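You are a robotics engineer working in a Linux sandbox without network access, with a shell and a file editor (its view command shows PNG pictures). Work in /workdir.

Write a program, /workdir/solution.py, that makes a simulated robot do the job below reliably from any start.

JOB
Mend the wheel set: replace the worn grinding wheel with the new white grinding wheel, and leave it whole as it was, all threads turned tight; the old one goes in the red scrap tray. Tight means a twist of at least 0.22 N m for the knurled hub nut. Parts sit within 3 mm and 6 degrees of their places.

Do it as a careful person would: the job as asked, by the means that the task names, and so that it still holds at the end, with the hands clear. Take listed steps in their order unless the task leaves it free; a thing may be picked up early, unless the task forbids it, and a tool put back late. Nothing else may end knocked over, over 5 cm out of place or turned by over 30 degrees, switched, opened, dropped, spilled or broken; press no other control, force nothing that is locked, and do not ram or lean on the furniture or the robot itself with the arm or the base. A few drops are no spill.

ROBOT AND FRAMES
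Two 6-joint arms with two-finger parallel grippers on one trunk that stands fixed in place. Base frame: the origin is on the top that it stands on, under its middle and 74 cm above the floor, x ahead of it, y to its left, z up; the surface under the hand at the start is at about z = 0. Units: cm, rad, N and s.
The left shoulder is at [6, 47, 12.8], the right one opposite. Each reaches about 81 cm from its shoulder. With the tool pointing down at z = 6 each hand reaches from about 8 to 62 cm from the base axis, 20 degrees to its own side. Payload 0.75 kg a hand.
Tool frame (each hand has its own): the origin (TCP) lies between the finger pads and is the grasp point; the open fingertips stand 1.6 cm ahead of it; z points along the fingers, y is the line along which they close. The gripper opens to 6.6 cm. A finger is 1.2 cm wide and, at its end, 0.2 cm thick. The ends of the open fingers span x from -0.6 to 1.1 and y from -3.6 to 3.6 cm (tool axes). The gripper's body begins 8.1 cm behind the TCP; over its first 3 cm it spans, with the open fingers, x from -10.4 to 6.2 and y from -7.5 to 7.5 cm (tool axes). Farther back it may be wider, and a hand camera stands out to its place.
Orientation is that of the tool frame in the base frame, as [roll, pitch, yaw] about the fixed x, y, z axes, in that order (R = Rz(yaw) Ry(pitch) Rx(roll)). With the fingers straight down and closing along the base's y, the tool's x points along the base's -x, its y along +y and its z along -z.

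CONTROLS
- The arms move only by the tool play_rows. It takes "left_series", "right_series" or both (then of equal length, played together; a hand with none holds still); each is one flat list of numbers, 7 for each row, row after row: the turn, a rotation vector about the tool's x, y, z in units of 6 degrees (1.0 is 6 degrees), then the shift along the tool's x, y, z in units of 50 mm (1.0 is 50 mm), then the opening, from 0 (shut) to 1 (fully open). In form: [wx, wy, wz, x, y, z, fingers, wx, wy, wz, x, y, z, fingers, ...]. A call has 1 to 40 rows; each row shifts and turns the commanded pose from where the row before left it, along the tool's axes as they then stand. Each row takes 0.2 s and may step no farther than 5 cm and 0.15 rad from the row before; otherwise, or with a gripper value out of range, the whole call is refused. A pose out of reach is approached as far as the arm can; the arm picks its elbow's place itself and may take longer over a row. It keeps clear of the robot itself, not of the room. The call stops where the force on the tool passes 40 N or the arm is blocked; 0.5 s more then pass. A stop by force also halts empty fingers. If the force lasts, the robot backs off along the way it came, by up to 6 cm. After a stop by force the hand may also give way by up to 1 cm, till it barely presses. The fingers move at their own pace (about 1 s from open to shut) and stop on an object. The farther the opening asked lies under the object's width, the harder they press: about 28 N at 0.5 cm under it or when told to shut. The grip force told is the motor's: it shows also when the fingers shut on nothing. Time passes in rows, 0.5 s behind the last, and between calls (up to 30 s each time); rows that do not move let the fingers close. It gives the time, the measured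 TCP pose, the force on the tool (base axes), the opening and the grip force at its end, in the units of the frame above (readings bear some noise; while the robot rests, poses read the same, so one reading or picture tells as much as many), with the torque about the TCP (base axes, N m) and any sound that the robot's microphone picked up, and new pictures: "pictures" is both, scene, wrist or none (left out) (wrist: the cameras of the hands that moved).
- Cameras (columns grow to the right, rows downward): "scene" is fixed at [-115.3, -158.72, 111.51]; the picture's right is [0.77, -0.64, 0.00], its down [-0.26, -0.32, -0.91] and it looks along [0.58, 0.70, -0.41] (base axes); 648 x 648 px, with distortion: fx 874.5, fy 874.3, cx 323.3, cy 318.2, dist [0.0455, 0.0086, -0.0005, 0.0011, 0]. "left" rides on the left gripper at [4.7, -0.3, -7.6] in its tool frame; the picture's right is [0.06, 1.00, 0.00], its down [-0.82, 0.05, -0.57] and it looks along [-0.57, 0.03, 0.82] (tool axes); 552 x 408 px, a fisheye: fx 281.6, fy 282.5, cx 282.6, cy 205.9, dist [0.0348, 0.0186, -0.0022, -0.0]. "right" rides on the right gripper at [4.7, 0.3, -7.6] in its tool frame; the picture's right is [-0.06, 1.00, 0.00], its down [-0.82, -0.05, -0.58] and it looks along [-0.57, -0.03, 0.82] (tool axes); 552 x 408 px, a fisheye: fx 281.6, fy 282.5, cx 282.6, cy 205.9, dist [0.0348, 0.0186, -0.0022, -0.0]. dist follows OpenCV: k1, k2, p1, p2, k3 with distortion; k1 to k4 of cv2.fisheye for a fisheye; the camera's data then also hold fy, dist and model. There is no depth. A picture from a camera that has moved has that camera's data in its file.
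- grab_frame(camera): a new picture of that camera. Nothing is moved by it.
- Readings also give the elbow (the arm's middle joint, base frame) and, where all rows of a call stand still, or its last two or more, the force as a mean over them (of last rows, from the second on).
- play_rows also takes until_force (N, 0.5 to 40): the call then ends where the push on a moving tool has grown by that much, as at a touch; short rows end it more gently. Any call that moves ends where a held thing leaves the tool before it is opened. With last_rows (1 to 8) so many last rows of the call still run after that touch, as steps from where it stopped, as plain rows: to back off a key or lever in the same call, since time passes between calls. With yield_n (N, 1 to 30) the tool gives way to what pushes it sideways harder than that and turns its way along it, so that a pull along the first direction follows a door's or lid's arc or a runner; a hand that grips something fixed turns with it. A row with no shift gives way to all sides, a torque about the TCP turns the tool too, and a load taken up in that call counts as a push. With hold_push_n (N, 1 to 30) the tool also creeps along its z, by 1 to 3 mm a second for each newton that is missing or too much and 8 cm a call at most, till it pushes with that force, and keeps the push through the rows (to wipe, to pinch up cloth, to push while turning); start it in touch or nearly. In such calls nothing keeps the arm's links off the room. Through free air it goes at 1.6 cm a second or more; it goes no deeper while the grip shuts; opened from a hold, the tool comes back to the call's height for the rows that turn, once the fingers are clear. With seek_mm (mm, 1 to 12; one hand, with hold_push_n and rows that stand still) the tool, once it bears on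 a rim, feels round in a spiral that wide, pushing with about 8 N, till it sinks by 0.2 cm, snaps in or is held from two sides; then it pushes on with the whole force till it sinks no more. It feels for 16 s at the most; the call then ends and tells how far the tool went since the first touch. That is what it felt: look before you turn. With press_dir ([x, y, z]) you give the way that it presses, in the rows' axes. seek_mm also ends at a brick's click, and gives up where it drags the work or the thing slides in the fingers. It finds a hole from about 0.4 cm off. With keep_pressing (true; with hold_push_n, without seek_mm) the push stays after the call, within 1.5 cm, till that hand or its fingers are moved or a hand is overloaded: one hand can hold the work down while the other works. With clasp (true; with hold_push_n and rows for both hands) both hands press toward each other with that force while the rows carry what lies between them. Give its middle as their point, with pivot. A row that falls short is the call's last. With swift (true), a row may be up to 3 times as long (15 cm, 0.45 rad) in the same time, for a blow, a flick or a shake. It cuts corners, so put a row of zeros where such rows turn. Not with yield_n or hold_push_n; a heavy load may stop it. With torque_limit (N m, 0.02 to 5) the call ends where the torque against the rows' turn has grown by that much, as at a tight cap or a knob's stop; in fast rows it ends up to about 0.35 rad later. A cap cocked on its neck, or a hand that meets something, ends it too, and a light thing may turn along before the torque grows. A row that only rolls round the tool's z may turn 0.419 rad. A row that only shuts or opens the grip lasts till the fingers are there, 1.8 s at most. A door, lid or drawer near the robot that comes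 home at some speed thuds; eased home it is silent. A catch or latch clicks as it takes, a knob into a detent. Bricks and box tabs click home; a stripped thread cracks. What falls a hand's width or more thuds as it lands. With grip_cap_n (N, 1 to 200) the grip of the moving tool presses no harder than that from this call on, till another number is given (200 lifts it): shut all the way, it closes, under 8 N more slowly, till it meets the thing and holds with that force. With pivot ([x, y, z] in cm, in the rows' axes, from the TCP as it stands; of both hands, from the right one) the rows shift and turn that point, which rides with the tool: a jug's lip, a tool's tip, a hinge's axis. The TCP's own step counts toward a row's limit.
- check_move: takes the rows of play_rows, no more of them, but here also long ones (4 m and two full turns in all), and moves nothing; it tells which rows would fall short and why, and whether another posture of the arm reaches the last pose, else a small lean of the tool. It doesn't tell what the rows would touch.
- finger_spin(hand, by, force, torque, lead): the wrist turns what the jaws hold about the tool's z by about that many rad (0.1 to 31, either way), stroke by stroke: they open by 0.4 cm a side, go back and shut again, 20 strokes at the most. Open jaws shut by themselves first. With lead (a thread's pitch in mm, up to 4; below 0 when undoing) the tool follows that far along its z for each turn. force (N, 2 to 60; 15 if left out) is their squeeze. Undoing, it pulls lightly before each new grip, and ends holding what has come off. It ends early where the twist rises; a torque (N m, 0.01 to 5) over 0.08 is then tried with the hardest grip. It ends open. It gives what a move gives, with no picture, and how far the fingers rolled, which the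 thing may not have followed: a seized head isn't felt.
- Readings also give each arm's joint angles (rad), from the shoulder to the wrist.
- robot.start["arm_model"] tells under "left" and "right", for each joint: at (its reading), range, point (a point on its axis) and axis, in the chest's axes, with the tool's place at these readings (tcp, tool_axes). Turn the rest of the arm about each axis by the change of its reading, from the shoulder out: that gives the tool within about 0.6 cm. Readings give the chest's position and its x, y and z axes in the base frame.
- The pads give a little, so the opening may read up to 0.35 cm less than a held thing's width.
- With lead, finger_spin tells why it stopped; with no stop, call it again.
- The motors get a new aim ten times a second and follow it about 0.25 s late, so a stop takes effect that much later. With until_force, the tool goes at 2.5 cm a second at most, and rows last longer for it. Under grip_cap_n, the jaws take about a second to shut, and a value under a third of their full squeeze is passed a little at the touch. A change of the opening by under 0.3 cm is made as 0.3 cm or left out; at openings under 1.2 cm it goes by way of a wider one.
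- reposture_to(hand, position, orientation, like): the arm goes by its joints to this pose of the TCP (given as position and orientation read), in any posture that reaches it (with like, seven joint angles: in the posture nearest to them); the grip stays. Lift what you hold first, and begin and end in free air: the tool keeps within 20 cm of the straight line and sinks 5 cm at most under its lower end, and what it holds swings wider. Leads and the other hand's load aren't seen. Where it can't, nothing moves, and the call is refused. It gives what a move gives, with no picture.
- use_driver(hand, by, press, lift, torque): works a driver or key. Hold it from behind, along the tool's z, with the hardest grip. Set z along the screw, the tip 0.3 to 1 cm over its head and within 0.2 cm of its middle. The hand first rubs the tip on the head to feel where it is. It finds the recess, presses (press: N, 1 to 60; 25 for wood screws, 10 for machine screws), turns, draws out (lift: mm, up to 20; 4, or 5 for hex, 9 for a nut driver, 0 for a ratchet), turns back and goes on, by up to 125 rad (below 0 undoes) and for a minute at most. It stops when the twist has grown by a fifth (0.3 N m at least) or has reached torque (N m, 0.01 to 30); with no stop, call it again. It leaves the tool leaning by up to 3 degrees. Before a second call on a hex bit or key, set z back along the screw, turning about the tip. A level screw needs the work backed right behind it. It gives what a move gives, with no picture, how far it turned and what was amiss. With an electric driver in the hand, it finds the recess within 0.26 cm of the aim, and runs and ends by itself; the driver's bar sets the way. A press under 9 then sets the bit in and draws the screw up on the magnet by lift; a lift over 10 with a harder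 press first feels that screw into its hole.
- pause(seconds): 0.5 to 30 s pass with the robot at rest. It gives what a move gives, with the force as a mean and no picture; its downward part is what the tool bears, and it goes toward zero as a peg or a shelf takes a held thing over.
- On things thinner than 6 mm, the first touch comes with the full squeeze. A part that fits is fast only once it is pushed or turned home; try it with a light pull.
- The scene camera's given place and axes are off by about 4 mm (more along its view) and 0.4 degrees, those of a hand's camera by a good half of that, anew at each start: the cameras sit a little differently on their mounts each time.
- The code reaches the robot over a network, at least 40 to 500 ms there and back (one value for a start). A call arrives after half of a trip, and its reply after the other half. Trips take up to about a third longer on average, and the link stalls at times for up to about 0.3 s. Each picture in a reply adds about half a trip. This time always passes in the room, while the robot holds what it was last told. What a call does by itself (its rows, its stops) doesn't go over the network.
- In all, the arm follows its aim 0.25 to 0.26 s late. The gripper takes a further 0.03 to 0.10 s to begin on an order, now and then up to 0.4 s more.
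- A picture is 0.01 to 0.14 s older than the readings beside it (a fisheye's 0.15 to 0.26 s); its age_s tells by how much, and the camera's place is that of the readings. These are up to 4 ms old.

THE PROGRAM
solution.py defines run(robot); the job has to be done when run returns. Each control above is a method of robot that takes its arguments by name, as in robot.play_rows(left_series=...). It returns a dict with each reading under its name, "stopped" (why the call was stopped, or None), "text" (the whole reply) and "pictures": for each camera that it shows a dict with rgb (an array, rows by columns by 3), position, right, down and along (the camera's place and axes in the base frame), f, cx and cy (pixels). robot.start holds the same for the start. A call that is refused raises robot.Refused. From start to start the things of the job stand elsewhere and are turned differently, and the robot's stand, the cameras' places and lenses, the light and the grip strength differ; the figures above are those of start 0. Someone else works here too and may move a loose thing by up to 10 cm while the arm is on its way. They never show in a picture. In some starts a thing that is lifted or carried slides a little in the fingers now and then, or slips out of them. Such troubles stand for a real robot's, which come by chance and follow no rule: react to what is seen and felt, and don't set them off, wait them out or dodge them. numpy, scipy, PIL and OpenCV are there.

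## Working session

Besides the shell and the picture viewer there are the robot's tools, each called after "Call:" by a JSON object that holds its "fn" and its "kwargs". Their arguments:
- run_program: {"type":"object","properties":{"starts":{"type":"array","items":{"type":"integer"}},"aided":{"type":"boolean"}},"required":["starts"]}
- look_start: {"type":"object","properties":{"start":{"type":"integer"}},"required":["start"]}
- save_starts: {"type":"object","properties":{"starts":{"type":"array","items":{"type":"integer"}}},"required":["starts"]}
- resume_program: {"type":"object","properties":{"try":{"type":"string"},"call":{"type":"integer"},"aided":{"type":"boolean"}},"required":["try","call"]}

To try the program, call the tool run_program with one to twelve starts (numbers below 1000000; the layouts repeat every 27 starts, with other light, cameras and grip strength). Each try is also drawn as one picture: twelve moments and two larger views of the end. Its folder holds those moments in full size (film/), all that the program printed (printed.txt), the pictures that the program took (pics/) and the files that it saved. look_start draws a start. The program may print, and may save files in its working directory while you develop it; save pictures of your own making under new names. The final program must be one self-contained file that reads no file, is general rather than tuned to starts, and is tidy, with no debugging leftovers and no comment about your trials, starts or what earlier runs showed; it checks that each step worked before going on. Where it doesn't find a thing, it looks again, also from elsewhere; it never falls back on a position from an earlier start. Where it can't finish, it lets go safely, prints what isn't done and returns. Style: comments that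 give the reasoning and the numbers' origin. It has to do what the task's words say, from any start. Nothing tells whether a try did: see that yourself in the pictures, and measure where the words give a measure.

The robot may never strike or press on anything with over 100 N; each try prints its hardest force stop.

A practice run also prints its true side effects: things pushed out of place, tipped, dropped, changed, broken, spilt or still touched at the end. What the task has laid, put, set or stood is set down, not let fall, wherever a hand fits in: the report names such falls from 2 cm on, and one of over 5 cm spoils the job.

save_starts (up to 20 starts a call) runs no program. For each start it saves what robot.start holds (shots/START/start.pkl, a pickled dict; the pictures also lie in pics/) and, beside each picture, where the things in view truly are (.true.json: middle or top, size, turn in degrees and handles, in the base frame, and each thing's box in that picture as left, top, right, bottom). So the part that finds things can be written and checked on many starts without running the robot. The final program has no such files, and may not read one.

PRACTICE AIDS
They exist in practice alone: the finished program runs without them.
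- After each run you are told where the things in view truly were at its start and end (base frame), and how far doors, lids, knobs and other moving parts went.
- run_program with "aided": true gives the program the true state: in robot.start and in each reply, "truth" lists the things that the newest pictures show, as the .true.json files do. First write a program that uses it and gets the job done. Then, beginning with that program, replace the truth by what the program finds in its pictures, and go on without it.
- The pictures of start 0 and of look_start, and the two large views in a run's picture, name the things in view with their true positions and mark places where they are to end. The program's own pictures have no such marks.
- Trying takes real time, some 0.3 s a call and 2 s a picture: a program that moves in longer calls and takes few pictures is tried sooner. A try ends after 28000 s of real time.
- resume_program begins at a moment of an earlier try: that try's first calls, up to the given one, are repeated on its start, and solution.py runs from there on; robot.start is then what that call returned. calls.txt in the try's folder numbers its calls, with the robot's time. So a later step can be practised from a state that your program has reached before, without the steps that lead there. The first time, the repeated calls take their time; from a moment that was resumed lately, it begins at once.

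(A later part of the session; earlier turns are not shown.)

```bash
cd /workdir; cat src/20_things.py src/50_room.py
```

```text
# ---------------------------------------------------------------- the things

# Colours (RGB) of upward faces in even light, on a scale where the bench has the first one.
COLOURS = {"bench": (140, 165, 195), "pink": (270, 198, 210), "label": (76, 110, 190),
           "white": (262, 267, 266), "black": (62, 64, 69), "brass": (192, 166, 80),
           "steel": (184, 189, 197), "green": (68, 140, 96), "tan": (172, 174, 170),
           "soot": (88, 90, 93), "faded": (112, 130, 164), "blue": (25, 45, 100),
           "red": (140, 27, 31), "grey": (130, 130, 128), "paper": (215, 210, 200)}


def disc(radius, foot, top, colour, bore=0.0):
    return ("disc", (radius, bore), foot, top, colour)


def block(half_x, half_y, foot, top, colour):
    return ("block", (half_x, half_y), foot, top, colour)


def wheel_shape(colour):
    """150 x 13 x 31.75 mm, as printed on the wheels' labels."""
    return [disc(7.5, 0, 1.3, colour, 1.7), disc(3.97, 1.3, 1.31, "label", 1.7)]


# Sizes in cm as measured in pictures, each thing from the middle of its foot and with the piece that
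# is gripped first. The leaflet's block is larger than its sheet, since it is placed less exactly.
SHAPES = {
    "hub": [block(6, 6, 0, 1.05, "blue"), disc(2.4, 1.05, 5.9, "blue"), disc(2.9, 5.9, 6.9, "steel"),
            disc(1.52, 6.9, 14.9, "steel"), disc(1.3, 14.9, 16.65, "steel")],
    "worn wheel": [disc(7.5, 0, 1.3, "soot", 1.7), disc(6.85, 1.3, 1.305, "tan", 1.7),
                   disc(3.97, 1.3, 1.31, "faded", 1.7)],
    "white wheel": wheel_shape("white"), "pink wheel": wheel_shape("pink"),
    "spacer": [disc(2.9, 0, 2.5, "green", 1.66)], "flange": [disc(2.9, 0, 1.6, "steel", 1.66)],
    "collar": [disc(2.25, 0, 1.5, "brass", 1.66)], "nut": [disc(2.44, 0, 2.0, "black", 1.43)],
    "rest": [disc(2.8, 0.63, 3.4, "white"), disc(4.5, 0, 0.63, "black"), disc(1.2, 3.4, 4.3, "white")],
    "tray": [block(10, 11, 0, 3, "red")],
    "leaflet": [block(1.5, 22, 0, 32, "paper")],
    "mast foot": [disc(5.0, 0, 4.3, "grey"), disc(4.0, 4.3, 11, "blue")], "mast": [disc(3.0, 0, 52, "blue")],
}

# Height of each part's foot on the hub: the hub's shoulder plus the parts under it.
SEATS = {"worn wheel": 6.9, "white wheel": 6.9, "spacer": 8.2, "pink wheel": 10.7, "flange": 12.0,
         "collar": 13.6, "nut": 15.15}
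SPINDLE_TIP, SPINDLE_STEP = 16.65, 14.6  # under the step a bore has only 0.6 mm of play
ON_REST, IN_TRAY = 3.4, 0.4  # heights of a wheel's foot there


def circle(radius, z, count=16):
    t = np.linspace(0, 2 * np.pi, count, endpoint=False)
    return np.column_stack([radius * np.cos(t), radius * np.sin(t), z + 0 * t])


def rectangle(half_x, half_y, z):
    points = circle(1, z, 24)
    points[:, :2] *= [half_x, half_y] / np.abs(points[:, :2]).max(1, keepdims=True)
    return points


def sheet(ys, zs, x=0.0):
    return np.array([(x, y, z) for y in ys for z in zs])


def wheel_marks(colour):
    return [(circle(7.0, 1.3), colour, True), (circle(4.6, 1.3), colour, True),
            (circle(3.5, 1.3), "label", True), (circle(8.5, 0.65), colour, False)]


def ring_marks(name):
    _, (radius, bore), _, top, colour = SHAPES[name][0]
    face = [(circle(bore + share * (radius - bore), top), colour, True) for share in (0.7, 0.3)]
    return face + [(circle(radius + 1.0, top / 2), colour, False)]


def rim_marks(ring):
    """For a ring that stands on its rim, and so may show either face or neither."""
    return [(circle(ring.radius + out, z), ring.colour, out < 0)
            for out in (-0.3, 0.5) for z in (-out, ring.height + out)]


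# How a thing is recognised: groups of points on and around it that must, or must not, have a colour.
MARKS = {
    "pink wheel": wheel_marks("pink"), "white wheel": wheel_marks("white"),
    "worn wheel": [(circle(7.2, 1.3), "soot", True), (circle(6.2, 1.3), "tan", True),
                   (circle(4.6, 1.3), "tan", True), (circle(3.4, 1.3), "faded", True)],
    **{name: ring_marks(name) for name in ("spacer", "flange", "collar", "nut")},
    "rest": [(circle(2.1, 3.4), "white", True), (circle(3.9, 0.63), "black", True),
             (circle(5.4, 0), "black", False)],
    "tray": [(rectangle(9.2, 10.2, 2.5), "red", True), (rectangle(11.3, 12.3, 1.5), "red", False)],
    "leaflet": [(sheet((-20, 20), np.arange(2, 30, 3)), "paper", True),
                (sheet(np.arange(-18, 19, 3), (1.0, 29.5)), "paper", True),
                (sheet((-22.5, 22.5), np.arange(1, 14, 2)), "paper", False),
                (sheet(np.arange(-18, 19, 3), (-0.8,), -1.3), "paper", False)],
}


class Thing:
    """A thing of known shape, its pose, and what it is `on` (None: the bench)."""

    def __init__(self, name, p, R=None, on=None):
        self.name, self.pieces, self.on = name, SHAPES[name], on
        self.p, self.R = np.array(p, float), np.eye(3) if R is None else R
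        _, (self.radius, _), _, self.height, self.colour = self.pieces[0]
        self.is_wheel = name.endswith("wheel")
        self.outlined = name not in ("leaflet", "mast", "mast foot")  # those shapes are only rough

    @property
    def on_rim(self):
        return abs(self.R[2, 2]) < 0.1

    def distance(self, P):
        X = (P - self.p) @ self.R
        radial = np.hypot(X[..., 0], X[..., 1])[..., None]
        found = []
        for kind, size, foot, top, _ in self.pieces:
            across = radial - size[0] if kind == "disc" else np.abs(X[..., :2]) - size
            if self.name == "tray":  # only its walls, 0.5 cm thick, stand in the way
                across = np.abs(box_distance(across)[..., None] + 0.25) - 0.25
            along = np.abs(X[..., 2:] - (foot + top) / 2) - (top - foot) / 2
            found.append(box_distance(np.concatenate([across, along], -1)))
        return np.min(found, 0)

    def outline(self, eye, step):
        """Points on all edges that `eye` might see, and the edges' directions (own frame)."""
        eye = (eye - self.p) @ self.R
        points, tangents = [], []

        def line(a, b):
            count = int(np.linalg.norm(b - a) / step)
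            points.append(a + np.outer((np.arange(count) + 0.5) / max(count, 1), b - a))
            tangents.append(np.tile(unit(b - a), (count, 1)))

        for kind, size, foot, top, _ in self.pieces:
            for z in (top, foot) if top - foot > 0.1 else (top,):
                if kind == "block":
                    corners = np.array([(x * size[0], y * size[1], z)
                                        for x, y in ((1, 1), (1, -1), (-1, -1), (-1, 1))])
                    for i in range(4):
                        line(corners[i], corners[i - 1])
                else:
                    for radius in filter(None, size):
                        points.append(circle(radius, z, max(12, int(2 * np.pi * radius / step))))
                        tangents.append(np.cross(UP, points[-1]) / radius)
            if kind == "disc" and np.hypot(*eye[:2]) > size[0]:
                for side in (-1, 1):
                    t = np.arctan2(eye[1], eye[0]) + side * np.arccos(size[0] / np.hypot(*eye[:2]))
                    line(size[0] * heading(t) + foot * UP, size[0] * heading(t) + top * UP)
        return np.vstack(points), np.vstack(tangents)


def cast_rays(things, eye, rays):
    """For each ray: how far it goes, the colour it meets and a number for that face (0: bench)."""
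    depth = np.where(rays[:, 2] < -1e-6, eye[2] / np.maximum(-rays[:, 2], 1e-6), 1e4)
    colour = np.tile(np.array(COLOURS["bench"], float), (len(rays), 1))
    face, number = np.zeros(len(rays), int), 0
    for thing in things:
        o, d = (eye - thing.p) @ thing.R, rays @ thing.R
        d = np.where(np.abs(d) < 1e-9, 1e-9, d)
        a, b = d[:, 0] ** 2 + d[:, 1] ** 2, d[:, :2] @ o[:2]

        def through_tube(radius):
            square = b * b - a * (o[:2] @ o[:2] - radius ** 2)
            root = np.sqrt(np.maximum(square, 0))
            return (-b - root) / a, np.where(square > 0, (root - b) / a, -1e5)

        for kind, size, foot, top, name in thing.pieces:
            number += 2
            near, far = np.sort([(foot - o[2]) / d[:, 2], (top - o[2]) / d[:, 2]], axis=0)
            if kind == "disc":
                enter, leave = through_tube(size[0])
            else:
                walls = np.sort([(s * np.array(size) - o[:2]) / d[:, :2] for s in (-1, 1)], axis=0)
                enter, leave = walls[0].max(1), walls[1].min(1)
            t = np.maximum(near, enter)
            if kind == "disc" and size[1]:
                enter, out = through_tube(size[1])
                t = np.where((enter < t) & (t < out), out, t)
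            hit = (t < np.minimum(far, leave)) & (t > 0) & (t < depth)
            upright = (t > near)[hit]
            depth[hit], face[hit] = t[hit], number + upright
            colour[hit] = np.outer(np.where(upright, 0.72, 1.0), COLOURS[name])  # sides get less light
    return depth, colour, face


# ---------------------------------------------------------------- keeping clear

# The arms keep within a box round the work: a rack stands along the bench's back, 48 cm from the
# wheel set (before or behind the robot), and a wall beside the bench.
HALF_DEPTH, HALF_WIDTH = 41.0, 60.0
GOOD = 2.5  # a clearance in cm beyond which more is no better
WHEEL_WEIGHT = 5.0  # N
SHOULDER_TORQUE = 12.5  # N m as Chain.torques has it; a little over this the motor gives out


def load_spheres(part, p, R):
    """A part as spheres in the tool frame, where it has the pose p, R."""
    radius = 1.0 if part.is_wheel else 1.25
    centres = circle(part.radius - 0.8 * radius, part.height / 2, 18 if part.is_wheel else 8)
    if part.is_wheel:
        centres = np.vstack([centres, circle(3.8, part.height / 2, 8)])
    return np.column_stack([p + centres @ R.T, np.full(len(centres), radius)])


class Room:
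    """The arms and all that they have to keep clear of."""

    def __init__(self, arms):
        self.arms = arms
        self.things = [Thing("mast foot", (0, 0, 0)), Thing("mast", (0, 0, 7), about(1, -0.3))]
        self.middle = np.array([15.0, 0.0, 0.0])  # of the work: between the hands, till the wheel set is found
        self.unknown_up_to = 0.0  # hands keep above this height while the things aren't all found
        self.random = np.random.default_rng(0)

    def named(self, name):
        return [thing for thing in self.things if thing.name == name]

    def other(self, arm):
        return self.arms[arm is self.arms[0]]

    def group(self, base):
        """A thing and all that is on it."""
        return [base] + [thing for thing in self.things if thing.on is base]

    def under(self, thing):
        """All that a thing stands on, down to the bench."""
        return [thing.on] + self.under(thing.on) if thing.on else []

    def distance(self, P, skip=()):
        return np.min([thing.distance(P) for thing in self.things if thing not in skip], 0)

    def clearance(self, arm, q, gap, touching=(), carried=None, load=np.zeros((0, 4)), floor=0.0):
        """For each posture: the least distance from the arm and its load to anything else, up to GOOD.
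        What is left of the joints' range and of the shoulder's strength counts as a distance too.

        touching: the things that the fingers and the load are meant to come close to.
        carried, load: a part in the fingers, and its spheres in the tool frame."""
        q = np.atleast_2d(q)
        least = np.minimum(12 * (arm.chain.margin(q) - 0.03), GOOD)
        if carried is not None and carried.is_wheel:
            strain = np.abs(sum(arm.chain.torques(np.nan_to_num(q), WHEEL_WEIGHT))[..., 1])
            least = np.minimum(least, 0.8 * (SHOULDER_TORQUE - strain))
        reached = least > 0
        hand = np.vstack([load, hand_spheres(gap)])
        count, tips = len(hand), len(hand) - BODY_SPHERES
        if not reached.any():
            return least
        P, radii = arm_spheres(arm.chain, q[reached], hand)
        found = [self.distance(P, [carried, *touching]) - radii,
                 HALF_DEPTH - np.abs(P[..., 0] - self.middle[0]) - radii, HALF_WIDTH - np.abs(P[..., 1]) - radii]
        found += [thing.distance(P[:, tips:]) - radii[tips:] for thing in touching if thing is not carried]
        # The height over the bench is known far better than any other distance.
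        found.append(8 * (P[..., 2] - radii - max(floor, self.unknown_up_to))[:, len(load):count])
        # The robot shortens rows where the hand nears its own body, hence the 1.5 cm.
        own = slice(count, count + 8)  # the upper arm and the elbow's half of the forearm
        found.append(sphere_gaps(P[:, :count], radii[:count], P[:, own], radii[own]) - 1.5)
        found += [base_distance(P[:, :count], a.chain.shoulder) - radii[:count] - 1.5 for a in self.arms]
        found.append(sphere_gaps(P, radii, *self.other(arm).spheres()) - 1.5)
        # It does the same at its mast, within the bounds that check_move tells; these go by the readings.
        P, radii = arm_spheres(arm.as_read, q[reached], hand_spheres(gap))
        found.append(box_distance(np.stack([np.hypot(P[..., 0], P[..., 1]) - 6.0, P[..., 2] - 6.5], -1)) - radii)
        found.append(rod_distance(P, 7 * UP, (-15, 0, 56), 3.3) - radii)
        found.append(rod_distance(P, (-13, 0, 61), (-13, 0, 70), 9.0) - radii)  # the head on the mast
        least[reached] = np.minimum(least[reached], np.concatenate(found, 1).min(1))
        return least

    def route(self, arm, goal, direct=True):
        """Postures to swing through to `goal` with an empty hand, or None."""
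        def clearances(q):
            return self.clearance(arm, q, FULL_GAP, floor=3.0)

        def free(a, b):
            q, wanted = np.linspace(a, b, int(np.abs(b - a).max() / 0.04) + 2), 1.8
            # Near a tight start or goal, the way need not be much wider than it is there.
            for end, there in zip(ends, tight):
                wanted = np.minimum(wanted, there - 0.2 + 3 * np.abs(q - end).max(1))
            return bool((clearances(q) > wanted).all())

        ends = np.array([arm.goal, goal])
        tight = clearances(ends)
        if direct and free(arm.goal, goal):
            return [goal]
        for spread in (0.15, 0.3, 0.6):
            vias = arm.goal + self.random.random((120, 1)) * (goal - arm.goal)
            vias += self.random.normal(0, spread, vias.shape)
            vias = vias[clearances(vias) > 2.0]
            vias = vias[np.argsort(np.abs(vias - arm.goal).max(1) + np.abs(vias - goal).max(1))][:25]
            firsts, lasts = [], []
            for via in vias:
                firsts += [via] * free(arm.goal, via)
                lasts += [via] * free(via, goal)
                if firsts and lasts and firsts[-1] is lasts[-1]:
                    return [via, goal]
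            for first, last in itertools.product(firsts[:5], lasts[:5]):
                if free(first, last):
                    return [first, last, goal]
        return None

    def viewpoints(self, arm, target, distances, looked_at=(), below=None):
        """Clear postures from which the hand's camera has `target` in free view, just over the fingertips.

        below: a thing under the target whose top has to show as well."""
        rises, all_round = np.radians([45, 60, 75] + [38] * (below is not None)), np.radians(np.arange(0, 360, 30))
        away, rise, bearing, roll = (a.ravel() for a in np.meshgrid(distances, rises, all_round, all_round))
        facing = about(2, bearing) @ about(1, -np.pi / 2 - rise) @ about(2, roll)
        eyes = target - away[:, None] * facing[..., 2]
        R = facing @ about(1, 0.3)  # the line of sight lies 0.3 rad from the tool's z, toward its -x
        q = np.vstack([arm.chain.solve(eyes - R @ arm.camera_p, R, bend) for bend in (1, -1)])
        eyes = np.vstack([eyes, eyes])
        usable = self.clearance(arm, q, FULL_GAP, floor=6.0) >= 2.0
        q, eyes = q[usable], eyes[usable]
        sight = eyes[:, None] + np.linspace(0.1, 0.75, 10)[:, None] * (target - eyes)[:, None]
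        hidden = np.minimum(self.distance(sight, looked_at), sphere_gaps(sight, 0, *self.other(arm).spheres()))
        usable = hidden.min(1) > 3.0
        if below is not None:
            sight = eyes[:, None] + np.linspace(0.3, 0.9, 25)[:, None] * (below.p + below.height * UP - eyes)[:, None]
            usable &= self.distance(sight, [below]).min(1) > 0.6
        return q[usable]
```

```bash
cd /workdir; cat src/70_survey.py; cat dev/r_job.py dev/r_drop.py dev/dbg.py; cat dev/build.sh dev/brief.sh
```

```text
# ---------------------------------------------------------------- knowing the bench

# The least score of marks that counts as the thing: near where it is expected, and anywhere on the bench.
FOUND, SURE = 0.6, 0.68


def grid(centre, reach, step, z, turns=(0.0,)):
    """Trials for a Search within `reach` of a place."""
    side = np.arange(-reach, reach + 0.01, step)
    trials = np.stack(np.meshgrid(centre[0] + side, centre[1] + side, z, turns), -1).reshape(-1, 4)
    return trials[np.hypot(*(trials[:, :2] - centre[:2]).T) <= reach]


def wheel_set(place):
    """The hub with all its parts as they are at the start."""
    hub = Thing("hub", place * [1, 1, 0])
    return [hub] + [Thing(name, hub.p + seat * UP, on=hub) for name, seat in SEATS.items() if name != "white wheel"]


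class Bench:
    """Moves empty hands, takes pictures and keeps the room's things up to date with them."""

    def __init__(self, robot):
        self.robot = robot
        self.arms = [Arm(robot, side) for side in ("left", "right")]
        self.room, self.hub = Room(self.arms), None

    def travel(self, arm, goal):
        """Swing an empty hand to a posture along a clear route."""
        for attempt in range(4):
            route = self.room.route(arm, goal, direct=attempt == 0)
            if route is None:
                continue
            try:
                for via in route:
                    arm.swing(via)
                return
            except self.robot.Refused:
                pass  # the robot's own check is stricter than this route's; try another one
        raise Mishap(f"no clear route for the {arm.side} arm")

    def go_home(self, arm):
        if np.abs(arm.goal - arm.home).max() > 0.2:
            self.travel(arm, arm.home)

    def look_at(self, arm, target, distances, looked_at=(), unlike=(), below=None):
        """A list of one view of a place, or of none if the arm has no posture for it.

        It is taken from the nearest posture, or from the one most unlike some earlier views."""
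        q = self.room.viewpoints(arm, target, distances, looked_at, below)
        merit = -np.abs(q - arm.goal).max(1)
        earlier = [view.q for view in unlike if view.arm is arm]
        if earlier:
            # Turns of the wrist's roll and spin count less, since they have twice the others' range.
            apart = np.linalg.norm((q[:, None] - earlier) * [2, 1.5, 1.5, 0.6, 1, 0.5], axis=2).min(1)
            merit = apart + 0.25 * merit
        for _ in range(min(len(q), 4)):
            try:
                self.travel(arm, q[merit.argmax()])
                return [arm.look(self.room)]
            except Mishap:
                merit -= 10 * (np.abs(q - q[merit.argmax()]).max(1) < 0.6)
        return []

    def search(self, views, thing, trials, step, turn=0.0):
        """The best place for a thing among trials, and its score. It can't stand in another thing."""
        others = [t for t in self.room.things if t is not thing and t is not thing.on and t.on is not thing]
        apart = np.min([t.distance(trials[:, :3] + UP * thing.height / 2)
                        for t in others if t.on is None or t.on is not thing.on], 0)
        trials = trials[apart > 0.75 * min(thing.radius, 4.0)]
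        return Search(views, thing, others).best(trials, step, turn) if views and len(trials) else (None, 0.0)

    def fit(self, views, thing, turn=0.0):
        """Shift a thing, and turn it with this spread, onto its edges. Returns how well they match."""
        things = self.room.things
        edges = adjust(views, things, [([thing], [1.0, 1.0, 0, 0, 0, turn])], reaches=(12, 8, 5, 3, 2))
        return np.concatenate([found.weight[found.thing == things.index(thing)] for found in edges] + [[0]]).mean()

    def discover(self, views, thing, trials, step, turn=0.0):
        """Add a thing to the room if the views show it."""
        found, score = self.search(views, thing, trials, step, turn)
        if score >= SURE:
            thing.p, thing.R = found[:3], about(2, found[3]) @ thing.R
            self.room.things.append(thing)
        return score >= SURE

    def survey(self):
        """Find all things and calibrate both arms by them."""
        room, middle = self.room, self.room.middle + 8 * UP
        room.unknown_up_to = 27.0  # the tallest thing on the bench is the leaflet
        for arm in self.arms:
            self.go_home(arm)
        views = []
        for arm in self.arms * 3:
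            views += self.look_at(arm, middle, (34, 40), unlike=views)
            pink = Thing("pink wheel", middle)
            found, score = self.search(views[-1:], pink, grid(middle, 30, 1.0, SEATS[pink.name]), 1.0)
            if score >= FOUND:
                break
            self.go_home(arm)
        else:
            raise Trouble("the wheel set was not found")
        room.things += wheel_set(found[:3])
        self.hub, room.middle = room.named("hub")[0], found[:3]
        room.unknown_up_to = 19.0  # the views of the wheel set are all near it, far from the leaflet
        views = self.calibrate(arm)
        for attempt in range(8):
            missing = self.find_the_rest(views)
            if not missing:
                break
            for arm in self.arms:  # look round the wheel set, a quarter at a time and then in between
                views += self.look_at(arm, self.hub.p + 25 * heading(attempt * np.pi * 0.625), (45, 55), unlike=views)
                self.go_home(arm)
        else:
            raise Trouble(f"the {missing} was not found")
        self.turn_tray(views)
        loose = [(room.group(thing), [1, 1, 0, 0, 0, 0.1 * (thing.name in ("hub", "tray"))])
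                 for thing in room.things if thing.name in ("hub", "tray", "rest")]
        loose += [([thing], [0.2, 0.2, 0, 0, 0, 0]) for thing in room.things if thing.is_wheel]  # play in the bore
        adjust(views, room.things, loose, arms=self.arms)
        room.unknown_up_to = 0.0

    def turn_tray(self, views):
        """The tray is so nearly square that only its whole silhouette tells the long side from the short one."""
        (tray,), fits = self.room.named("tray"), []
        for pose in [(tray.p, about(2, turn) @ tray.R) for turn in (0, np.pi / 2)]:
            tray.p, tray.R = pose
            self.fit(views, tray, 0.1)
            fits.append((sum(view.misfit(tray, self.room.things) for view in views), tray.p, tray.R))
        _, tray.p, tray.R = min(fits, key=lambda fit: fit[0])

    def calibrate(self, first):
        """Fit the arms' error figures so that six unlike views from each hand agree on where the
        wheel set stands. Returns those views."""
        stack, views, used, edges = self.room.group(self.hub), [], [], []
        for arm in (first, self.room.other(first)):
            for _ in range(14):
                if sum(view.arm is arm for view in used) == 6:
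                    break
                for view in self.look_at(arm, self.hub.p + 9 * UP, (24, 32), stack, views):
                    views.append(view)
                    # The readings are too far off for edges to be matched at once: first find the set in
                    # this view alone, then let the camera go to wherever fits the set's outline best.
                    pink = Thing("pink wheel", self.hub.p)
                    found, score = Search([view], pink, []).best(grid(pink.p, 12, 0.8, SEATS[pink.name]), 0.8)
                    if score >= FOUND:
                        edges += adjust([view], wheel_set(found[:3]), slack=(2.0, 0.06), reaches=(10, 7, 5, 3))
                        used.append(view)
                        view.slack[:] = 0
                        view.place()
            self.go_home(arm)
            if sum(view.arm is arm for view in used) < 4:
                raise Trouble(f"the {arm.side} hand got too few views of the wheel set to be calibrated")
        loose = [(stack, [5, 5, 0, 0, 0, 0.1])]
        adjust(used, stack, loose, arms=self.arms, reaches=(100,), edges=edges)
        adjust(used, stack, loose, arms=self.arms, reaches=(6, 4, 3))
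        return used

    def find_the_rest(self, views):
        """Search the views for the things round the wheel set. Returns the name of one still missing."""
        room, centre = self.room, self.hub.p
        if not room.named("leaflet"):
            # It leans back by 31 degrees and is set up to face the wheel set, more or less.
            trials = np.array([np.r_[centre + away * heading(bearing), bearing + skew]
                               for away in np.arange(14, 40, 2.0) for bearing in np.arange(0, 6.28, 0.1)
                               for skew in np.arange(-0.5, 0.51, 0.1)])
            self.discover(views, Thing("leaflet", centre, about(1, 0.54)), trials, 2.0, 0.1)
        if not room.named("tray"):
            self.discover(views, Thing("tray", centre), grid(centre, 45, 2.0, 0, np.arange(0, 3.1, 0.2)), 2.0, 0.2)
        if not room.named("white wheel"):
            white = Thing("white wheel", centre)
            if self.discover(views, white, grid(centre, 45, 1.0, ON_REST), 1.0):
                white.on = Thing("rest", white.p * [1, 1, 0])
                room.things.append(white.on)
        for name in ("leaflet", "tray", "white wheel"):
            if not room.named(name):
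                return name
        for _ in range(3):
            if not self.discover(views, Thing("rest", centre), grid(centre, 42, 0.8, 0), 0.8):
                break
        return "free rest" if len(room.named("rest")) < 2 else None

def wrapm(cls,name,before=None,after=None):
    f=getattr(cls,name)
    def g(s,*a,**k):
        if before: before(s,*a,**k)
        r=f(s,*a,**k)
        if after: after(s,r,*a,**k)
        return r
    setattr(cls,name,g)
SHIFT=[np.zeros(3)]; LAST={}; NP=[0]
def fresh():
    if SPY[0].aided: SPY[0].grab_frame(camera='scene')
def vs(thing):
    ts=true_of(SPY[0],thing.name)
    if not ts: return '%s %s (no truth)'%(thing.name,thing.p)
    c=thing.p+thing.R[:,2]*(thing.height/2 if thing.name!='rest' else 2.3)-SHIFT[0]; t=min(ts,key=lambda t:np.linalg.norm(np.array(t['centre'])[:2]-c[:2]))
    return '%s %s err %s tilt %.1f/%s true %s'%(thing.name,thing.p,c-t['centre'],np.degrees(np.arccos(min(1,thing.R[2,2]))),t.get('tilt'),t['centre'])
def shot(tag,views,things):
    for v in views:
        e=Edges(v,things); e.match(2); e.miss=((e.target-e.uv)*e.normal).sum(1); e.weight=e.score*(np.abs(e.miss)<1.2)
        NP[0]+=1; cv2.imwrite('v%02d_%s.jpg'%(NP[0],tag.replace(' ','')),draw(v,e))
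        pickle.dump((v.picture,v.q,v.arm.side,v.arm.gap,[(t.name,t.p,t.R) for t in things],SPY[0].truth),open('v%02d.pkl'%NP[0],'wb'))
REC=[]
def held(arm):
    ts=true_of(SPY[0],arm.held.name) if arm.held else []
    return 'true %s tilt %s'%(ts[0]['centre']-(JOB[0].hub.p-SHIFT[0]),ts[0]['tilt']) if ts else ''
JOB=[None]
def hooks():
    wrapm(Bench,'search',after=lambda s,r,views,thing,*a:log('  search',thing.name,len(views),r[0],round(r[1],2)))
    wrapm(Arm,'ease',after=lambda s,r,*a,**k:log('  ease',s.side,r,'z %.2f'%s.pose[0][2],'lag',s.lag,'gap',s.gap,held(s)))
    wrapm(Arm,'read',after=lambda s,r,reply:REC.append(dict(side=s.side,n=SPY[0].n,t=SPY[0].t,q=s.q.copy(),goal=getattr(s,'goal',s.q).copy(),rub=getattr(s,'rubbing',np.zeros(6)).copy(),weight=getattr(s,'weight',0),aim=getattr(s,'aim',None),call=SPY[0].call,stopped=reply.get('stopped'),held=getattr(getattr(s,'held',None),'name',None),F=reply[s.side+'_wrist_force'],M=reply[s.side+'_moment'],stack=[f.name for f in traceback.extract_stack()[-9:-2] if f.name!='g'])))
    wrapm(Arm,'roll',after=lambda s,r,to,**k:log('  roll %.2f -> %.2f'%(to,s.chain.sign*s.q[5]),'twist',s.twist,'lag',s.lag,'gap',s.gap))
    wrapm(Handler,'refind',after=lambda s,r,t,views,**k:(log('  refind',r,vs(t)),shot('refind '+t.name,views,s.room.things)))
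    wrapm(Handler,'measure_grip',after=lambda s,r,w,views:(log('  grip',w.arm.in_hand[0],np.degrees(w.arm.in_hand[1][:,2]),vs(w.part),'slack',views[0].slack[:3]),shot('grip '+w.part.name,views,s.room.things)))
    wrapm(Handler,'pick_up',before=lambda s,w:log('PICK',w.part.name,w.arm.side,'bearing %.0f roll %.0f clear %.1f'%(np.degrees(w.bearing),np.degrees(w.hold),w.clearance),w.q[-1]))
    wrapm(Handler,'lower',before=lambda s,w,v:log('LOWER',w.part.name,w.place,'bearing %.0f clear %.1f'%(np.degrees(w.bearing),w.clearance),w.q[-1]))
    wrapm(Arm,'gets_there',before=lambda s,b,g:s.lag@b>g and log('  nudge',s.lag))
    wrapm(Handler,'screw_on',after=lambda s,r,w:log('SCREWED',r))
    wrapm(Arm,'wriggle',after=lambda s,r,h,l,R,w:log('  wriggle',w,r,'z %.2f'%s.pose[0][2],'lag',s.lag,'gap',s.gap,held(s)))
    wrapm(Job,'locate',before=lambda s,p:(fresh(),log('LOCATE',vs(p))),after=lambda s,r,p:log('LOCATED',vs(p),p.on and p.on.name))
    wrapm(Job,'bring',before=lambda s,p,w:EXTRA or save((s,SHIFT[0]),'s%02d'%(14-len(s.to_do))))
    def prepared(job,r):
        t=true_of(SPY[0],'nut')
        if t: SHIFT[0]=(job.hub.p-t[0]['centre'])*[1,1,0]
        log('SHIFT',SHIFT[0],'cpu',time.process_time())
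    wrapm(Job,'prepare',after=prepared)
    wrapm(Job,'stands_on_rim',after=lambda s,r,p,v:(log('  on rim',r,vs(p)),shot('rim '+p.name,v[-2:],s.room.things)))
    wrapm(Handler,'lay_flat',before=lambda s,r:log('TIP',vs(r)),after=lambda s,x,r:(fresh(),log('TIPPED',vs(r))))
    wrapm(Job,'withdraw',before=lambda s:log('WITHDRAW',s.to_do))
_run=run; _print=print
def print(*a,**k):
    if 'file' in k: return _print(*a,**k)
    log('PRINT',*a); _print(*a)
def run(robot):
    global Job
    boot(); ALARM[0]=4500; hooks(); _J=Job
    spy=Spy(robot)
    if RESUME:
        (job,SHIFT[0]),spy.n=load(RESUME,spy); _J.prepare=lambda s:None
    else: job=Job(spy)
    JOB[0]=job
    if EXTRA: EXTRA(job,spy)
    try:
        for stage in (job.work, job.withdraw):
            try: stage()
            except (Trouble, robot.Refused) as trouble: log('STOPPED',trouble,traceback.format_exc())
    except Exception: log('CRASH',traceback.format_exc())
    pickle.dump(REC,open('rec.pkl','wb'))
    log('END',job.to_do,'cpu',time.process_time(),'wall',time.time()-T0)
RESUME=None; EXTRA=None

def EXTRA(job,spy):
    rng=np.random.default_rng(int(spy.start['pictures']['scene']['rgb'].sum()))
    D=dict(k=None,open=0)
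    b=Job.bring
    def bring(s,p,w):
        save((s,SHIFT[0]),'s%02d'%(14-len(s.to_do)))
        D['k']=int(rng.integers(2,36)) if not p.is_wheel and rng.random()<0.55 else None; D['open']=0
        return b(s,p,w)
    Job.bring=bring
    send=Arm.send
    def send2(s,rows,**o):
        rows=np.array(rows,float)
        if s.held and D['k'] is not None and not o:
            for r in rows:
                D['k']-=1
                if -3<=D['k']<0:
                    r[6]=1.0
                    if D['k']==-1: log('DROP',s.held.name,'hand before call',s.pose[0]-job.hub.p)
        return send(s,rows,**o)
    Arm.send=send2


import pickle, os, time, threading, sys, types, traceback
T0=time.time(); ALARM=[600]
def _watch():
    while time.time()-T0<ALARM[0]: threading.Event().wait(2)
    log('WATCHDOG'); os._exit(3)
threading.Thread(target=_watch,daemon=True).start()
np.set_printoptions(precision=2, suppress=True, linewidth=190)
NAMES={'pink grinding wheel':'pink wheel','white grinding wheel':'white wheel','worn grinding wheel':'worn wheel','steel flange':'flange','brass thrust collar':'collar','knurled hub nut':'nut','green wheel spacer':'spacer','wheel rest':'rest','red scrap tray':'tray','leaflet':'leaflet'}
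SPY=[None]
def log(*a):
    with open('log.txt','a') as f: print(*(['#%d %.0fs'%(SPY[0].n,SPY[0].t)] if SPY[0] else []),*a,file=f)
class Spy:
    """counts calls, keeps the newest truth"""
    def __init__(s,robot,n=0): s.r=robot; s.start=robot.start; s.Refused=robot.Refused; s.n=n; s.truth=robot.start.get('truth',[]); s.t=0; SPY[0]=s; s.aided='truth' in robot.start; s.last={}; s.call=None
    def __getattr__(s,name):
        def f(**kw):
            try: d=getattr(s.r,name)(**kw)
            except s.Refused as e: log('REFUSED',name,str(e)[:300]); raise
            s.n+=1; s.call=(name,kw)
            if d.get('truth'):
                s.truth=d['truth']
                for t in s.truth:
                    if 'centre' not in t: continue
                    old=s.last.setdefault(t['name'],[]); c=np.array(t['centre'])
                    if t['name']!='wheel rest': del old[:-1]
                    if not old or min(np.linalg.norm(c-o) for o in old)>0.25:
                        if old and (t['name'] not in NAMES or NAMES[t['name']] in('rest','tray','leaflet') or c[2]<5): log('      TRUTH',t['name'],old[-1],'->',c,t.get('tilt'))
                        old.append(c)
            s.t=d.get('time_s',s.t)
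            extra=[l for l in d['text'].split('\n') if not l.startswith(('left_','right_','chest','time_s','taken','left joints','right joints','truth'))]
            if extra or d['stopped']: log('   %s'%(name),d['stopped'] or '',[e[:400] for e in extra if e not in str(d['stopped'])])
            return d
        return f
def true_of(spy,name):
    return [t for t in spy.truth if NAMES.get(t['name'])==name]
def versus(thing):
    """estimate minus truth"""
    ts=true_of(SPY[0],thing.name)
    if not ts: return '%s %s (no truth)'%(thing.name,thing.p)
    c=thing.p+thing.R[:,2]*(thing.height/2); t=min(ts,key=lambda t:np.linalg.norm(np.array(t['centre'])[:2]-c[:2]))
    return '%s %s err %s tilt %.1f/%s'%(thing.name,thing.p,c-t['centre'],np.degrees(np.arccos(min(1,thing.R[2,2]))),t.get('tilt'))
def draw(view,edges=None,k=1):
    im=cv2.resize(view.picture['rgb'][:,:,::-1],None,fx=k,fy=k,interpolation=cv2.INTER_CUBIC)
    if edges is not None:
        for (u,v),w in zip(edges.target-edges.miss[:,None]*edges.normal,edges.weight): cv2.circle(im,(int((u+.5)*k),int((v+.5)*k)),int(k>1),(0,255,0) if w>0.08 else (0,0,255),-1)
    return im
def boot():
    m=types.ModuleType(__name__); m.__dict__.update(globals()); sys.modules[__name__]=m
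class P(pickle.Pickler):
    def persistent_id(s,o): return 'robot' if isinstance(o,Spy) else None
def save(o,tag):
    f=open(tag+'.pkl','wb'); P(f).dump((o,SPY[0].n)); f.close(); log('saved',tag)
def load(path,robot=None):
    class U(pickle.Unpickler):
        def find_class(s,m,n): return globals()[n] if n in globals() and isinstance(globals()[n],type) and not m.startswith(('numpy','scipy')) else super().find_class(m,n)
        def persistent_load(s,i): return robot
    return U(open(path,'rb')).load()
#!/bin/sh
# usage: build.sh [extra files]
cd /workdir; cat src/*.py "$@" > solution.py; python3 -m py_compile solution.py
#!/bin/sh
# usage: brief.sh run [from-tag] [lines]
grep -v "search\|check_move\|  roll\|ease.*True\|wriggle 0.3 True\|  \['stops so far" /workdir/runs/$1/log.txt | awk -v t="saved ${2:-s02}" 'index($0,t){f=1} f' | sed 's/the readings are from after.*//; s/slack.*//; s/  */ /g; s/ \[[-0-9. ]*\]$//' | cut -c1-170 | head -${3:-60}
```

```bash
cd /workdir; ls runs/044_start145 | head -80 | tr '\n' ' '; echo; sh dev/brief.sh 044_start145 s13 90
```

```text
calls.txt film film.png log.txt pics printed.txt rec.pkl s02.pkl s03.pkl s04.pkl s05.pkl s06.pkl s07.pkl s08.pkl s09.pkl s10.pkl s11.pkl s12.pkl s13.pkl solution.py v01.pkl v01_rimnut.jpg v02.pkl v02_rimnut.jpg v03.pkl v03_refindnut.jpg v04.pkl v04_gripnut.jpg v05.pkl v05_refindnut.jpg v06.pkl v06_gripcollar.jpg v07.pkl v07_rimcollar.jpg v08.pkl v08_rimcollar.jpg v09.pkl v09_refindcollar.jpg v10.pkl v10_gripcollar.jpg v11.pkl v11_refindcollar.jpg v12.pkl v12_gripflange.jpg v13.pkl v13_refindflange.jpg v14.pkl v14_grippinkwheel.jpg v15.pkl v15_refindrest.jpg v16.pkl v16_refindpinkwheel.jpg v17.pkl v17_rimspacer.jpg v18.pkl v18_rimspacer.jpg v19.pkl v19_gripspacer.jpg v20.pkl v20_refindspacer.jpg v21.pkl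 v21_gripwornwheel.jpg v22.pkl v22_refindtray.jpg v23.pkl v23_refindwornwheel.jpg v24.pkl v24_refindwhitewheel.jpg v25.pkl v25_gripwhitewheel.jpg v26.pkl v26_refindwhitewheel.jpg v27.pkl v27_refindspacer.jpg v28.pkl v28_gripspacer.jpg v29.pkl v29_refindspacer.jpg v30.pkl v30_refindpinkwheel.jpg 
#463 727s saved s13
#463 727s PICK nut right bearing 150 roll 0 clear 1.5
#468 732s refind True nut [26.9 2.65 0. ] err [-0. -0.04 0. ] tilt 0.0/0 true [27.3, 2.9, 1.0]
#474 738s TRUTH knurled hub nut [27.3 2.9 1.2] -> [27.3 2.9 1.6] 1
#475 740s TRUTH knurled hub nut [27.3 2.9 1.6] -> [27.2 2.8 3.9] 1
#480 747s grip [ 0.02 -0.03 1.89] [ -0. -0. -57.3] nut [12.6 2.28 17.71] err [ 0. -0.01 0.01] tilt 0.5/0 true [13.0, 2.5, 18.7] 
#480 747s LOWER nut [12.6 2.3 15.75] bearing 150 clear 2.1
#481 749s DROP nut hand before call
#489 761s PRINT Trying again, since the nut is not in the fingers.
#490 761s LOCATE nut [12.8 2.31 16.31] err [ 0.3 -0.09 -1.19] tilt 0.4/0 true [12.9, 2.6, 18.5]
#497 770s on rim True nut [ 6.62 -6.49 14.44] err [-19.97 41.62 -15.56] tilt 90.0/2 true [27.7, -47.2, 30.0]
#497 770s LOCATED nut [ 6.62 -6.49 14.44] err [-19.97 41.62 -15.56] tilt 90.0/2 true [27.7, -47.2, 30.0] pink wheel
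#497 770s TIP nut [ 6.62 -6.49 14.44] err [-19.97 41.62 -15.56] tilt 90.0/2 true [27.7, -47.2, 30.0]
#516 797s TIPPED nut [ 6.62 -6.49 14.44] err [-2.77 -2.88 1.44] tilt 90.0/0 true [10.5, -2.7, 13.0]
#517 797s LOCATE nut [ 6.62 -6.49 14.44] err [-2.77 -2.88 1.44] tilt 90.0/0 true [10.5, -2.7, 13.0]
#524 805s on rim False nut [10.08 -2.96 12. ] err [-0.02 -0.06 -0. ] tilt 0.0/0 true [10.5, -2.7, 13.0]
#524 805s LOCATED nut [10.08 -2.96 12. ] err [-0.02 -0.06 -0. ] tilt 0.0/0 true [10.5, -2.7, 13.0] pink wheel
#524 805s PICK nut left bearing 60 roll 0 clear 2.5
#528 811s refind True nut [10.07 -2.93 12. ] err [-0.03 -0.03 0. ] tilt 0.0/0 true [10.5, -2.7, 13.0]
#539 825s PRINT Trying again, since no way was found to carry the nut to its place.
#539 825s PRINT Trying again, since no way was found to carry the nut to its place.
#539 825s PRINT Trying again, since no way was found to carry the nut to its place.
#539 825s PRINT Trying again, since no way was found to carry the nut to its place.
#539 825s PRINT Trying again, since no way was found to carry the nut to its place.
#539 825s PRINT Trying again, since no way was found to carry the nut to its place.
#539 825s PRINT Trying again, since no way was found to carry the nut to its place.
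#539 825s PRINT Trying again, since no way was found to carry the nut to its place.
#539 825s PRINT Trying again, since no way was found to carry the nut to its place.
#539 825s PRINT Trying again, since no way was found to carry the nut to its place.
#539 825s STOPPED the nut could not be brought to its place Traceback (most recent call last):
 File "solution.py", line 2155, in run
 try: stage()
 ~~~~~^^
 File "solution.py", line 1994, in work
 self.bring(self.rest if name == "rest" else self.room.named(name)[0], where)
 ~~~~~~~~~~^^^^^^^^^^^^^^^^^^^^^^^^^^^^^^^^^^^^^^^^^^^^^^^^^^^^^^^^^^^^^^^^^^
 File "solution.py", line 2169, in bring
 return b(s,p,w)
 File "solution.py", line 2096, in g
 r=f(s,*a,**k)
 File "solution.py", line 1981, in bring
 raise Trouble(f"the {part.name} could not be brought to its place")
<run_path>.Trouble: the nut could not be brought to its place

#539 825s WITHDRAW [('nut', 'hub')]
#543 833s grip [-0.02 0.07 2.21] [ -0. 0. -57.3] nut [10.05 -2.93 17.95] err [ 0.05 0.07 -0.05] tilt 0.4/1 true [10.4, -2.8, 19.0] 
#543 833s LOWER nut [10.08 -2.96 12. ] bearing 240 clear 2.5
#549 840s refind True nut [10.06 -2.88 12. ] err [-0.04 0.02 0. ] tilt 0.0/0 true [10.5, -2.7, 13.0]
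#550 843s END [('nut', 'hub')] cpu 73.535920455 wall 758.8466999530792
```

```bash
cd /workdir; sh dev/brief.sh 044_start157 s13 70; grep -n "LOWER nut" runs/044_start157/log.txt | head
```

```text
#583 1094s saved s13
#583 1094s PRINT Trying again, since no way was found to move the nut.
#584 1094s LOCATE nut [-5.67 14.64 0. ] err [-0.14 -0.03 0. ] tilt 0.0/0 true [-5.9, 14.6, 1.0]
#591 1106s on rim False nut [-5.22 14.46 0.4 ] err [ 0.31 -0.22 0.4 ] tilt 0.0/0 true [-5.9, 14.6, 1.0]
#591 1106s LOCATED nut [-5.22 14.46 0.4 ] err [ 0.31 -0.22 0.4 ] tilt 0.0/0 true [-5.9, 14.6, 1.0] tray
#591 1106s PRINT Trying again, since no way was found to move the nut.
#592 1106s LOCATE nut [-5.22 14.46 0.4 ] err [ 0.31 -0.22 0.4 ] tilt 0.0/0 true [-5.9, 14.6, 1.0]
#599 1119s on rim False nut [-5.17 14.45 0.4 ] err [ 0.36 -0.23 0.4 ] tilt 0.0/0 true [-5.9, 14.6, 1.0]
#599 1119s LOCATED nut [-5.17 14.45 0.4 ] err [ 0.36 -0.23 0.4 ] tilt 0.0/0 true [-5.9, 14.6, 1.0] tray
#599 1119s PICK nut left bearing 15 roll -26 clear 0.3
#603 1127s refind True nut [-5.31 14.79 0.4 ] err [0.22 0.11 0.4 ] tilt 0.0/0 true [-5.9, 14.6, 1.0]
#611 1138s TRUTH knurled hub nut [-5.9 14.6 1. ] -> [-5.9 14.8 1.9] 0
#612 1139s TRUTH knurled hub nut [-5.9 14.8 1.9] -> [-5.8 14.8 4.2] 0
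#612 1141s DROP nut hand before call
#613 1141s TRUTH knurled hub nut [-5.8 14.8 4.2] -> [-5.8 14.8 1. ] 0
#616 1148s PRINT Trying again, since the nut is not in the fingers.
#617 1148s LOCATE nut [-5.23 14.76 7.03] err [ 0.2 -0.11 7.03] tilt 0.4/0 true [-5.8, 14.8, 1.0]
#625 1160s on rim False nut [-5.13 14.59 0.4 ] err [ 0.3 -0.29 0.4 ] tilt 0.0/0 true [-5.8, 14.8, 1.0]
#625 1160s LOCATED nut [-5.13 14.59 0.4 ] err [ 0.3 -0.29 0.4 ] tilt 0.0/0 true [-5.8, 14.8, 1.0] tray
#625 1160s PICK nut left bearing 180 roll 26 clear 0.3
#631 1173s refind True nut [-5.49 14.72 0.4 ] err [-0.06 -0.16 0.4 ] tilt 0.0/0 true [-5.8, 14.8, 1.0]
#637 1181s TRUTH knurled hub nut [-5.8 14.8 1. ] -> [-5.6 14.8 2. ] 1
#638 1182s TRUTH knurled hub nut [-5.6 14.8 2. ] -> [-5.6 14.8 4.3] 0
#643 1193s grip [-0.61 0.02 2.01] [ 24.92 0. -51.59] nut [20.51 14.74 6.33] err [-0.06 0.16 0.23] tilt 0.1/0 true [20.2, 14.5, 7.1] 
#643 1193s LOWER nut [20.37 14.58 0. ] bearing 180 clear 2.5
#644 1193s TRUTH knurled hub nut [20.2 14.6 7. ] -> [20. 14.2 4. ] 3
#648 1201s nudge
#649 1202s play_rows stopped in row 2 (left hand): the force on the tool passed its limit at 50 N (
#649 1202s ease left False z 3.07 lag [0. 0. 0.] gap 4.56 true [ 8.2 11.7 4. ] tilt 3
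#653 1209s grip [-0.38 -0.03 1.96] [ 24.92 0. -51.59] nut [20.31 14.37 7.23] err [-0.37 0.01 -1.87] tilt 1.1/4 true [20.3, 14.3, 10.1] 
#654 1209s TRUTH knurled hub nut [20.3 14.3 10.1] -> [20.4 14.2 4.6] 4
#655 1211s TRUTH knurled hub nut [20.4 14.2 4.6] -> [20.4 14.3 4.2] 4
#656 1213s TRUTH worn grinding wheel [10.2 23.1 1.1] -> [10.5 23.2 1. ] 0
#656 1214s nudge
#656 1214s ease left False z 3.07 lag [-0.16 -0.14 1.05] gap 4.56 true [ 8.3 11.8 4. ] tilt 3
#657 1214s TRUTH red scrap tray [11.2 23.1 1.5] -> [11.5 23.2 1.5] 0
#660 1221s grip [-0.41 0.02 2. ] [ 24.92 0. -51.59] nut [20.47 14.63 6.56] err [-0.41 0.06 -1.94] tilt 0.6/4 true [20.5, 14.5, 9.5] 
#661 1221s TRUTH knurled hub nut [20.6 14.5 9.4] -> [20.5 14.3 4.3] 3
#662 1224s TRUTH knurled hub nut [20.5 14.3 4.3] -> [20.4 14.2 4. ] 3
#662 1225s nudge
#662 1225s ease left False z 3.05 lag [-0.06 -0.17 1. ] gap 4.56 true [ 8.4 11.7 4. ] tilt 3
#666 1232s grip [-0.4 0.02 1.97] [ 24.92 0. -51.59] nut [20.39 14.48 6.61] err [-0.38 0.1 -1.89] tilt 0.3/4 true [20.4, 14.3, 9.5] 
#666 1232s PRINT Trying again, since the nut does not go down to its seat.
#670 1237s grip [ 0.3 -0.09 1.5 ] [ 9.9 -1.87 -56.4 ] nut [19.95 14.28 7.27] err [-0.47 -0.29 -1.17] tilt 15.9/3 true [20.3, 14.6, 9.4] 
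#670 1237s LOWER nut [20.37 14.58 0. ] bearing 210 clear 2.5
#671 1237s TRUTH knurled hub nut [20.3 14.6 9.4] -> [20.3 14.5 4.3] 9
#671 1237s TRUTH red scrap tray [11.5 23.2 1.5] -> [11.4 23.5 1.5] 0
#672 1240s TRUTH knurled hub nut [20.3 14.5 4.3] -> [20.4 14.6 4. ] 6
#674 1242s TRUTH knurled hub nut [20.4 14.6 4. ] -> [20. 15.2 4. ] 0
#674 1242s TRUTH worn grinding wheel [10.5 23.2 1. ] -> [ 9.9 24. 1.1] 0
#674 1242s TRUTH red scrap tray [11.4 23.5 1.5] -> [10.8 24.1 1.5] 0
#676 1247s PRINT Trying again, since the nut is not in the fingers.
#677 1247s LOCATE nut [20.39 14.31 0.84] err [ 0.02 -0.95 -2.16] tilt 0.6/0 true [20.0, 15.2, 4.0]
#684 1257s on rim False nut [20.16 14.56 -0. ] err [-0.21 -0.71 -3. ] tilt 0.0/0 true [20.0, 15.2, 4.0]
#684 1257s LOCATED nut [20.16 14.56 -0. ] err [-0.21 -0.71 -3. ] tilt 0.0/0 true [20.0, 15.2, 4.0] None
#684 1257s PICK nut left bearing 210 roll 0 clear 1.2
#689 1266s refind True nut [21.98 16.8 -0. ] err [ 1.61 1.53 -3. ] tilt 0.0/0 true [20.0, 15.2, 4.0]
#689 1266s PICK nut left bearing 210 roll 0 clear 2.0
#693 1271s refind True nut [17.15 14.32 -0. ] err [-3.22 -0.96 -3. ] tilt 0.0/0 true [20.0, 15.2, 4.0]
#693 1271s PICK nut left bearing 180 roll 46 clear 1.2
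#699 1283s refind True nut [20.24 20.03 -0. ] err [-0.13 4.76 -3. ] tilt 0.0/0 true [20.0, 15.2, 4.0]
#699 1283s PICK nut left bearing 345 roll 0 clear 2.0
#705 1292s refind True nut [19.8 13.99 -0. ] err [-0.57 -1.29 -3. ] tilt 0.0/0 true [20.0, 15.2, 4.0]
#705 1292s PICK nut left bearing 210 roll 0 clear 0.5
#710 1301s refind True nut [20.61 20.24 -0. ] err [ 0.24 4.96 -3. ] tilt 0.0/0 true [20.0, 15.2, 4.0]
#710 1301s PICK nut left bearing 180 roll 0 clear 2.0
#714 1306s refind True nut [20.82 13.77 0. ] err [ 0.45 -1.51 -3. ] tilt 0.0/0 true [20.0, 15.2, 4.0]
#714 1306s PICK nut left bearing 270 roll 0 clear 1.1
#718 1312s refind True nut [20.7 17.62 0. ] err [ 0.33 2.35 -3. ] tilt 0.0/0 true [20.0, 15.2, 4.0]
#718 1312s STOPPED the nut could not be brought to its place Traceback (most recent call last):
33:#110 241s LOWER nut [-5.63 14.58  0.  ] bearing 30 clear 2.5 [ 1.93  0.07  1.99 -0.01  1.08 -0.7 ]
93:#143 294s LOWER nut [-5.63 14.58  0.  ] bearing 180 clear 2.5 [ 1.93  0.07  1.99 -0.01  1.08  1.92]
962:#643 1193s LOWER nut [20.37 14.58  0.  ] bearing 180 clear 2.5 [0.96 0.26 1.79 0.36 1.37 0.82]
1007:#670 1237s LOWER nut [20.37 14.58  0.  ] bearing 210 clear 2.5 [0.91 0.14 1.97 0.48 1.15 1.19]
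```

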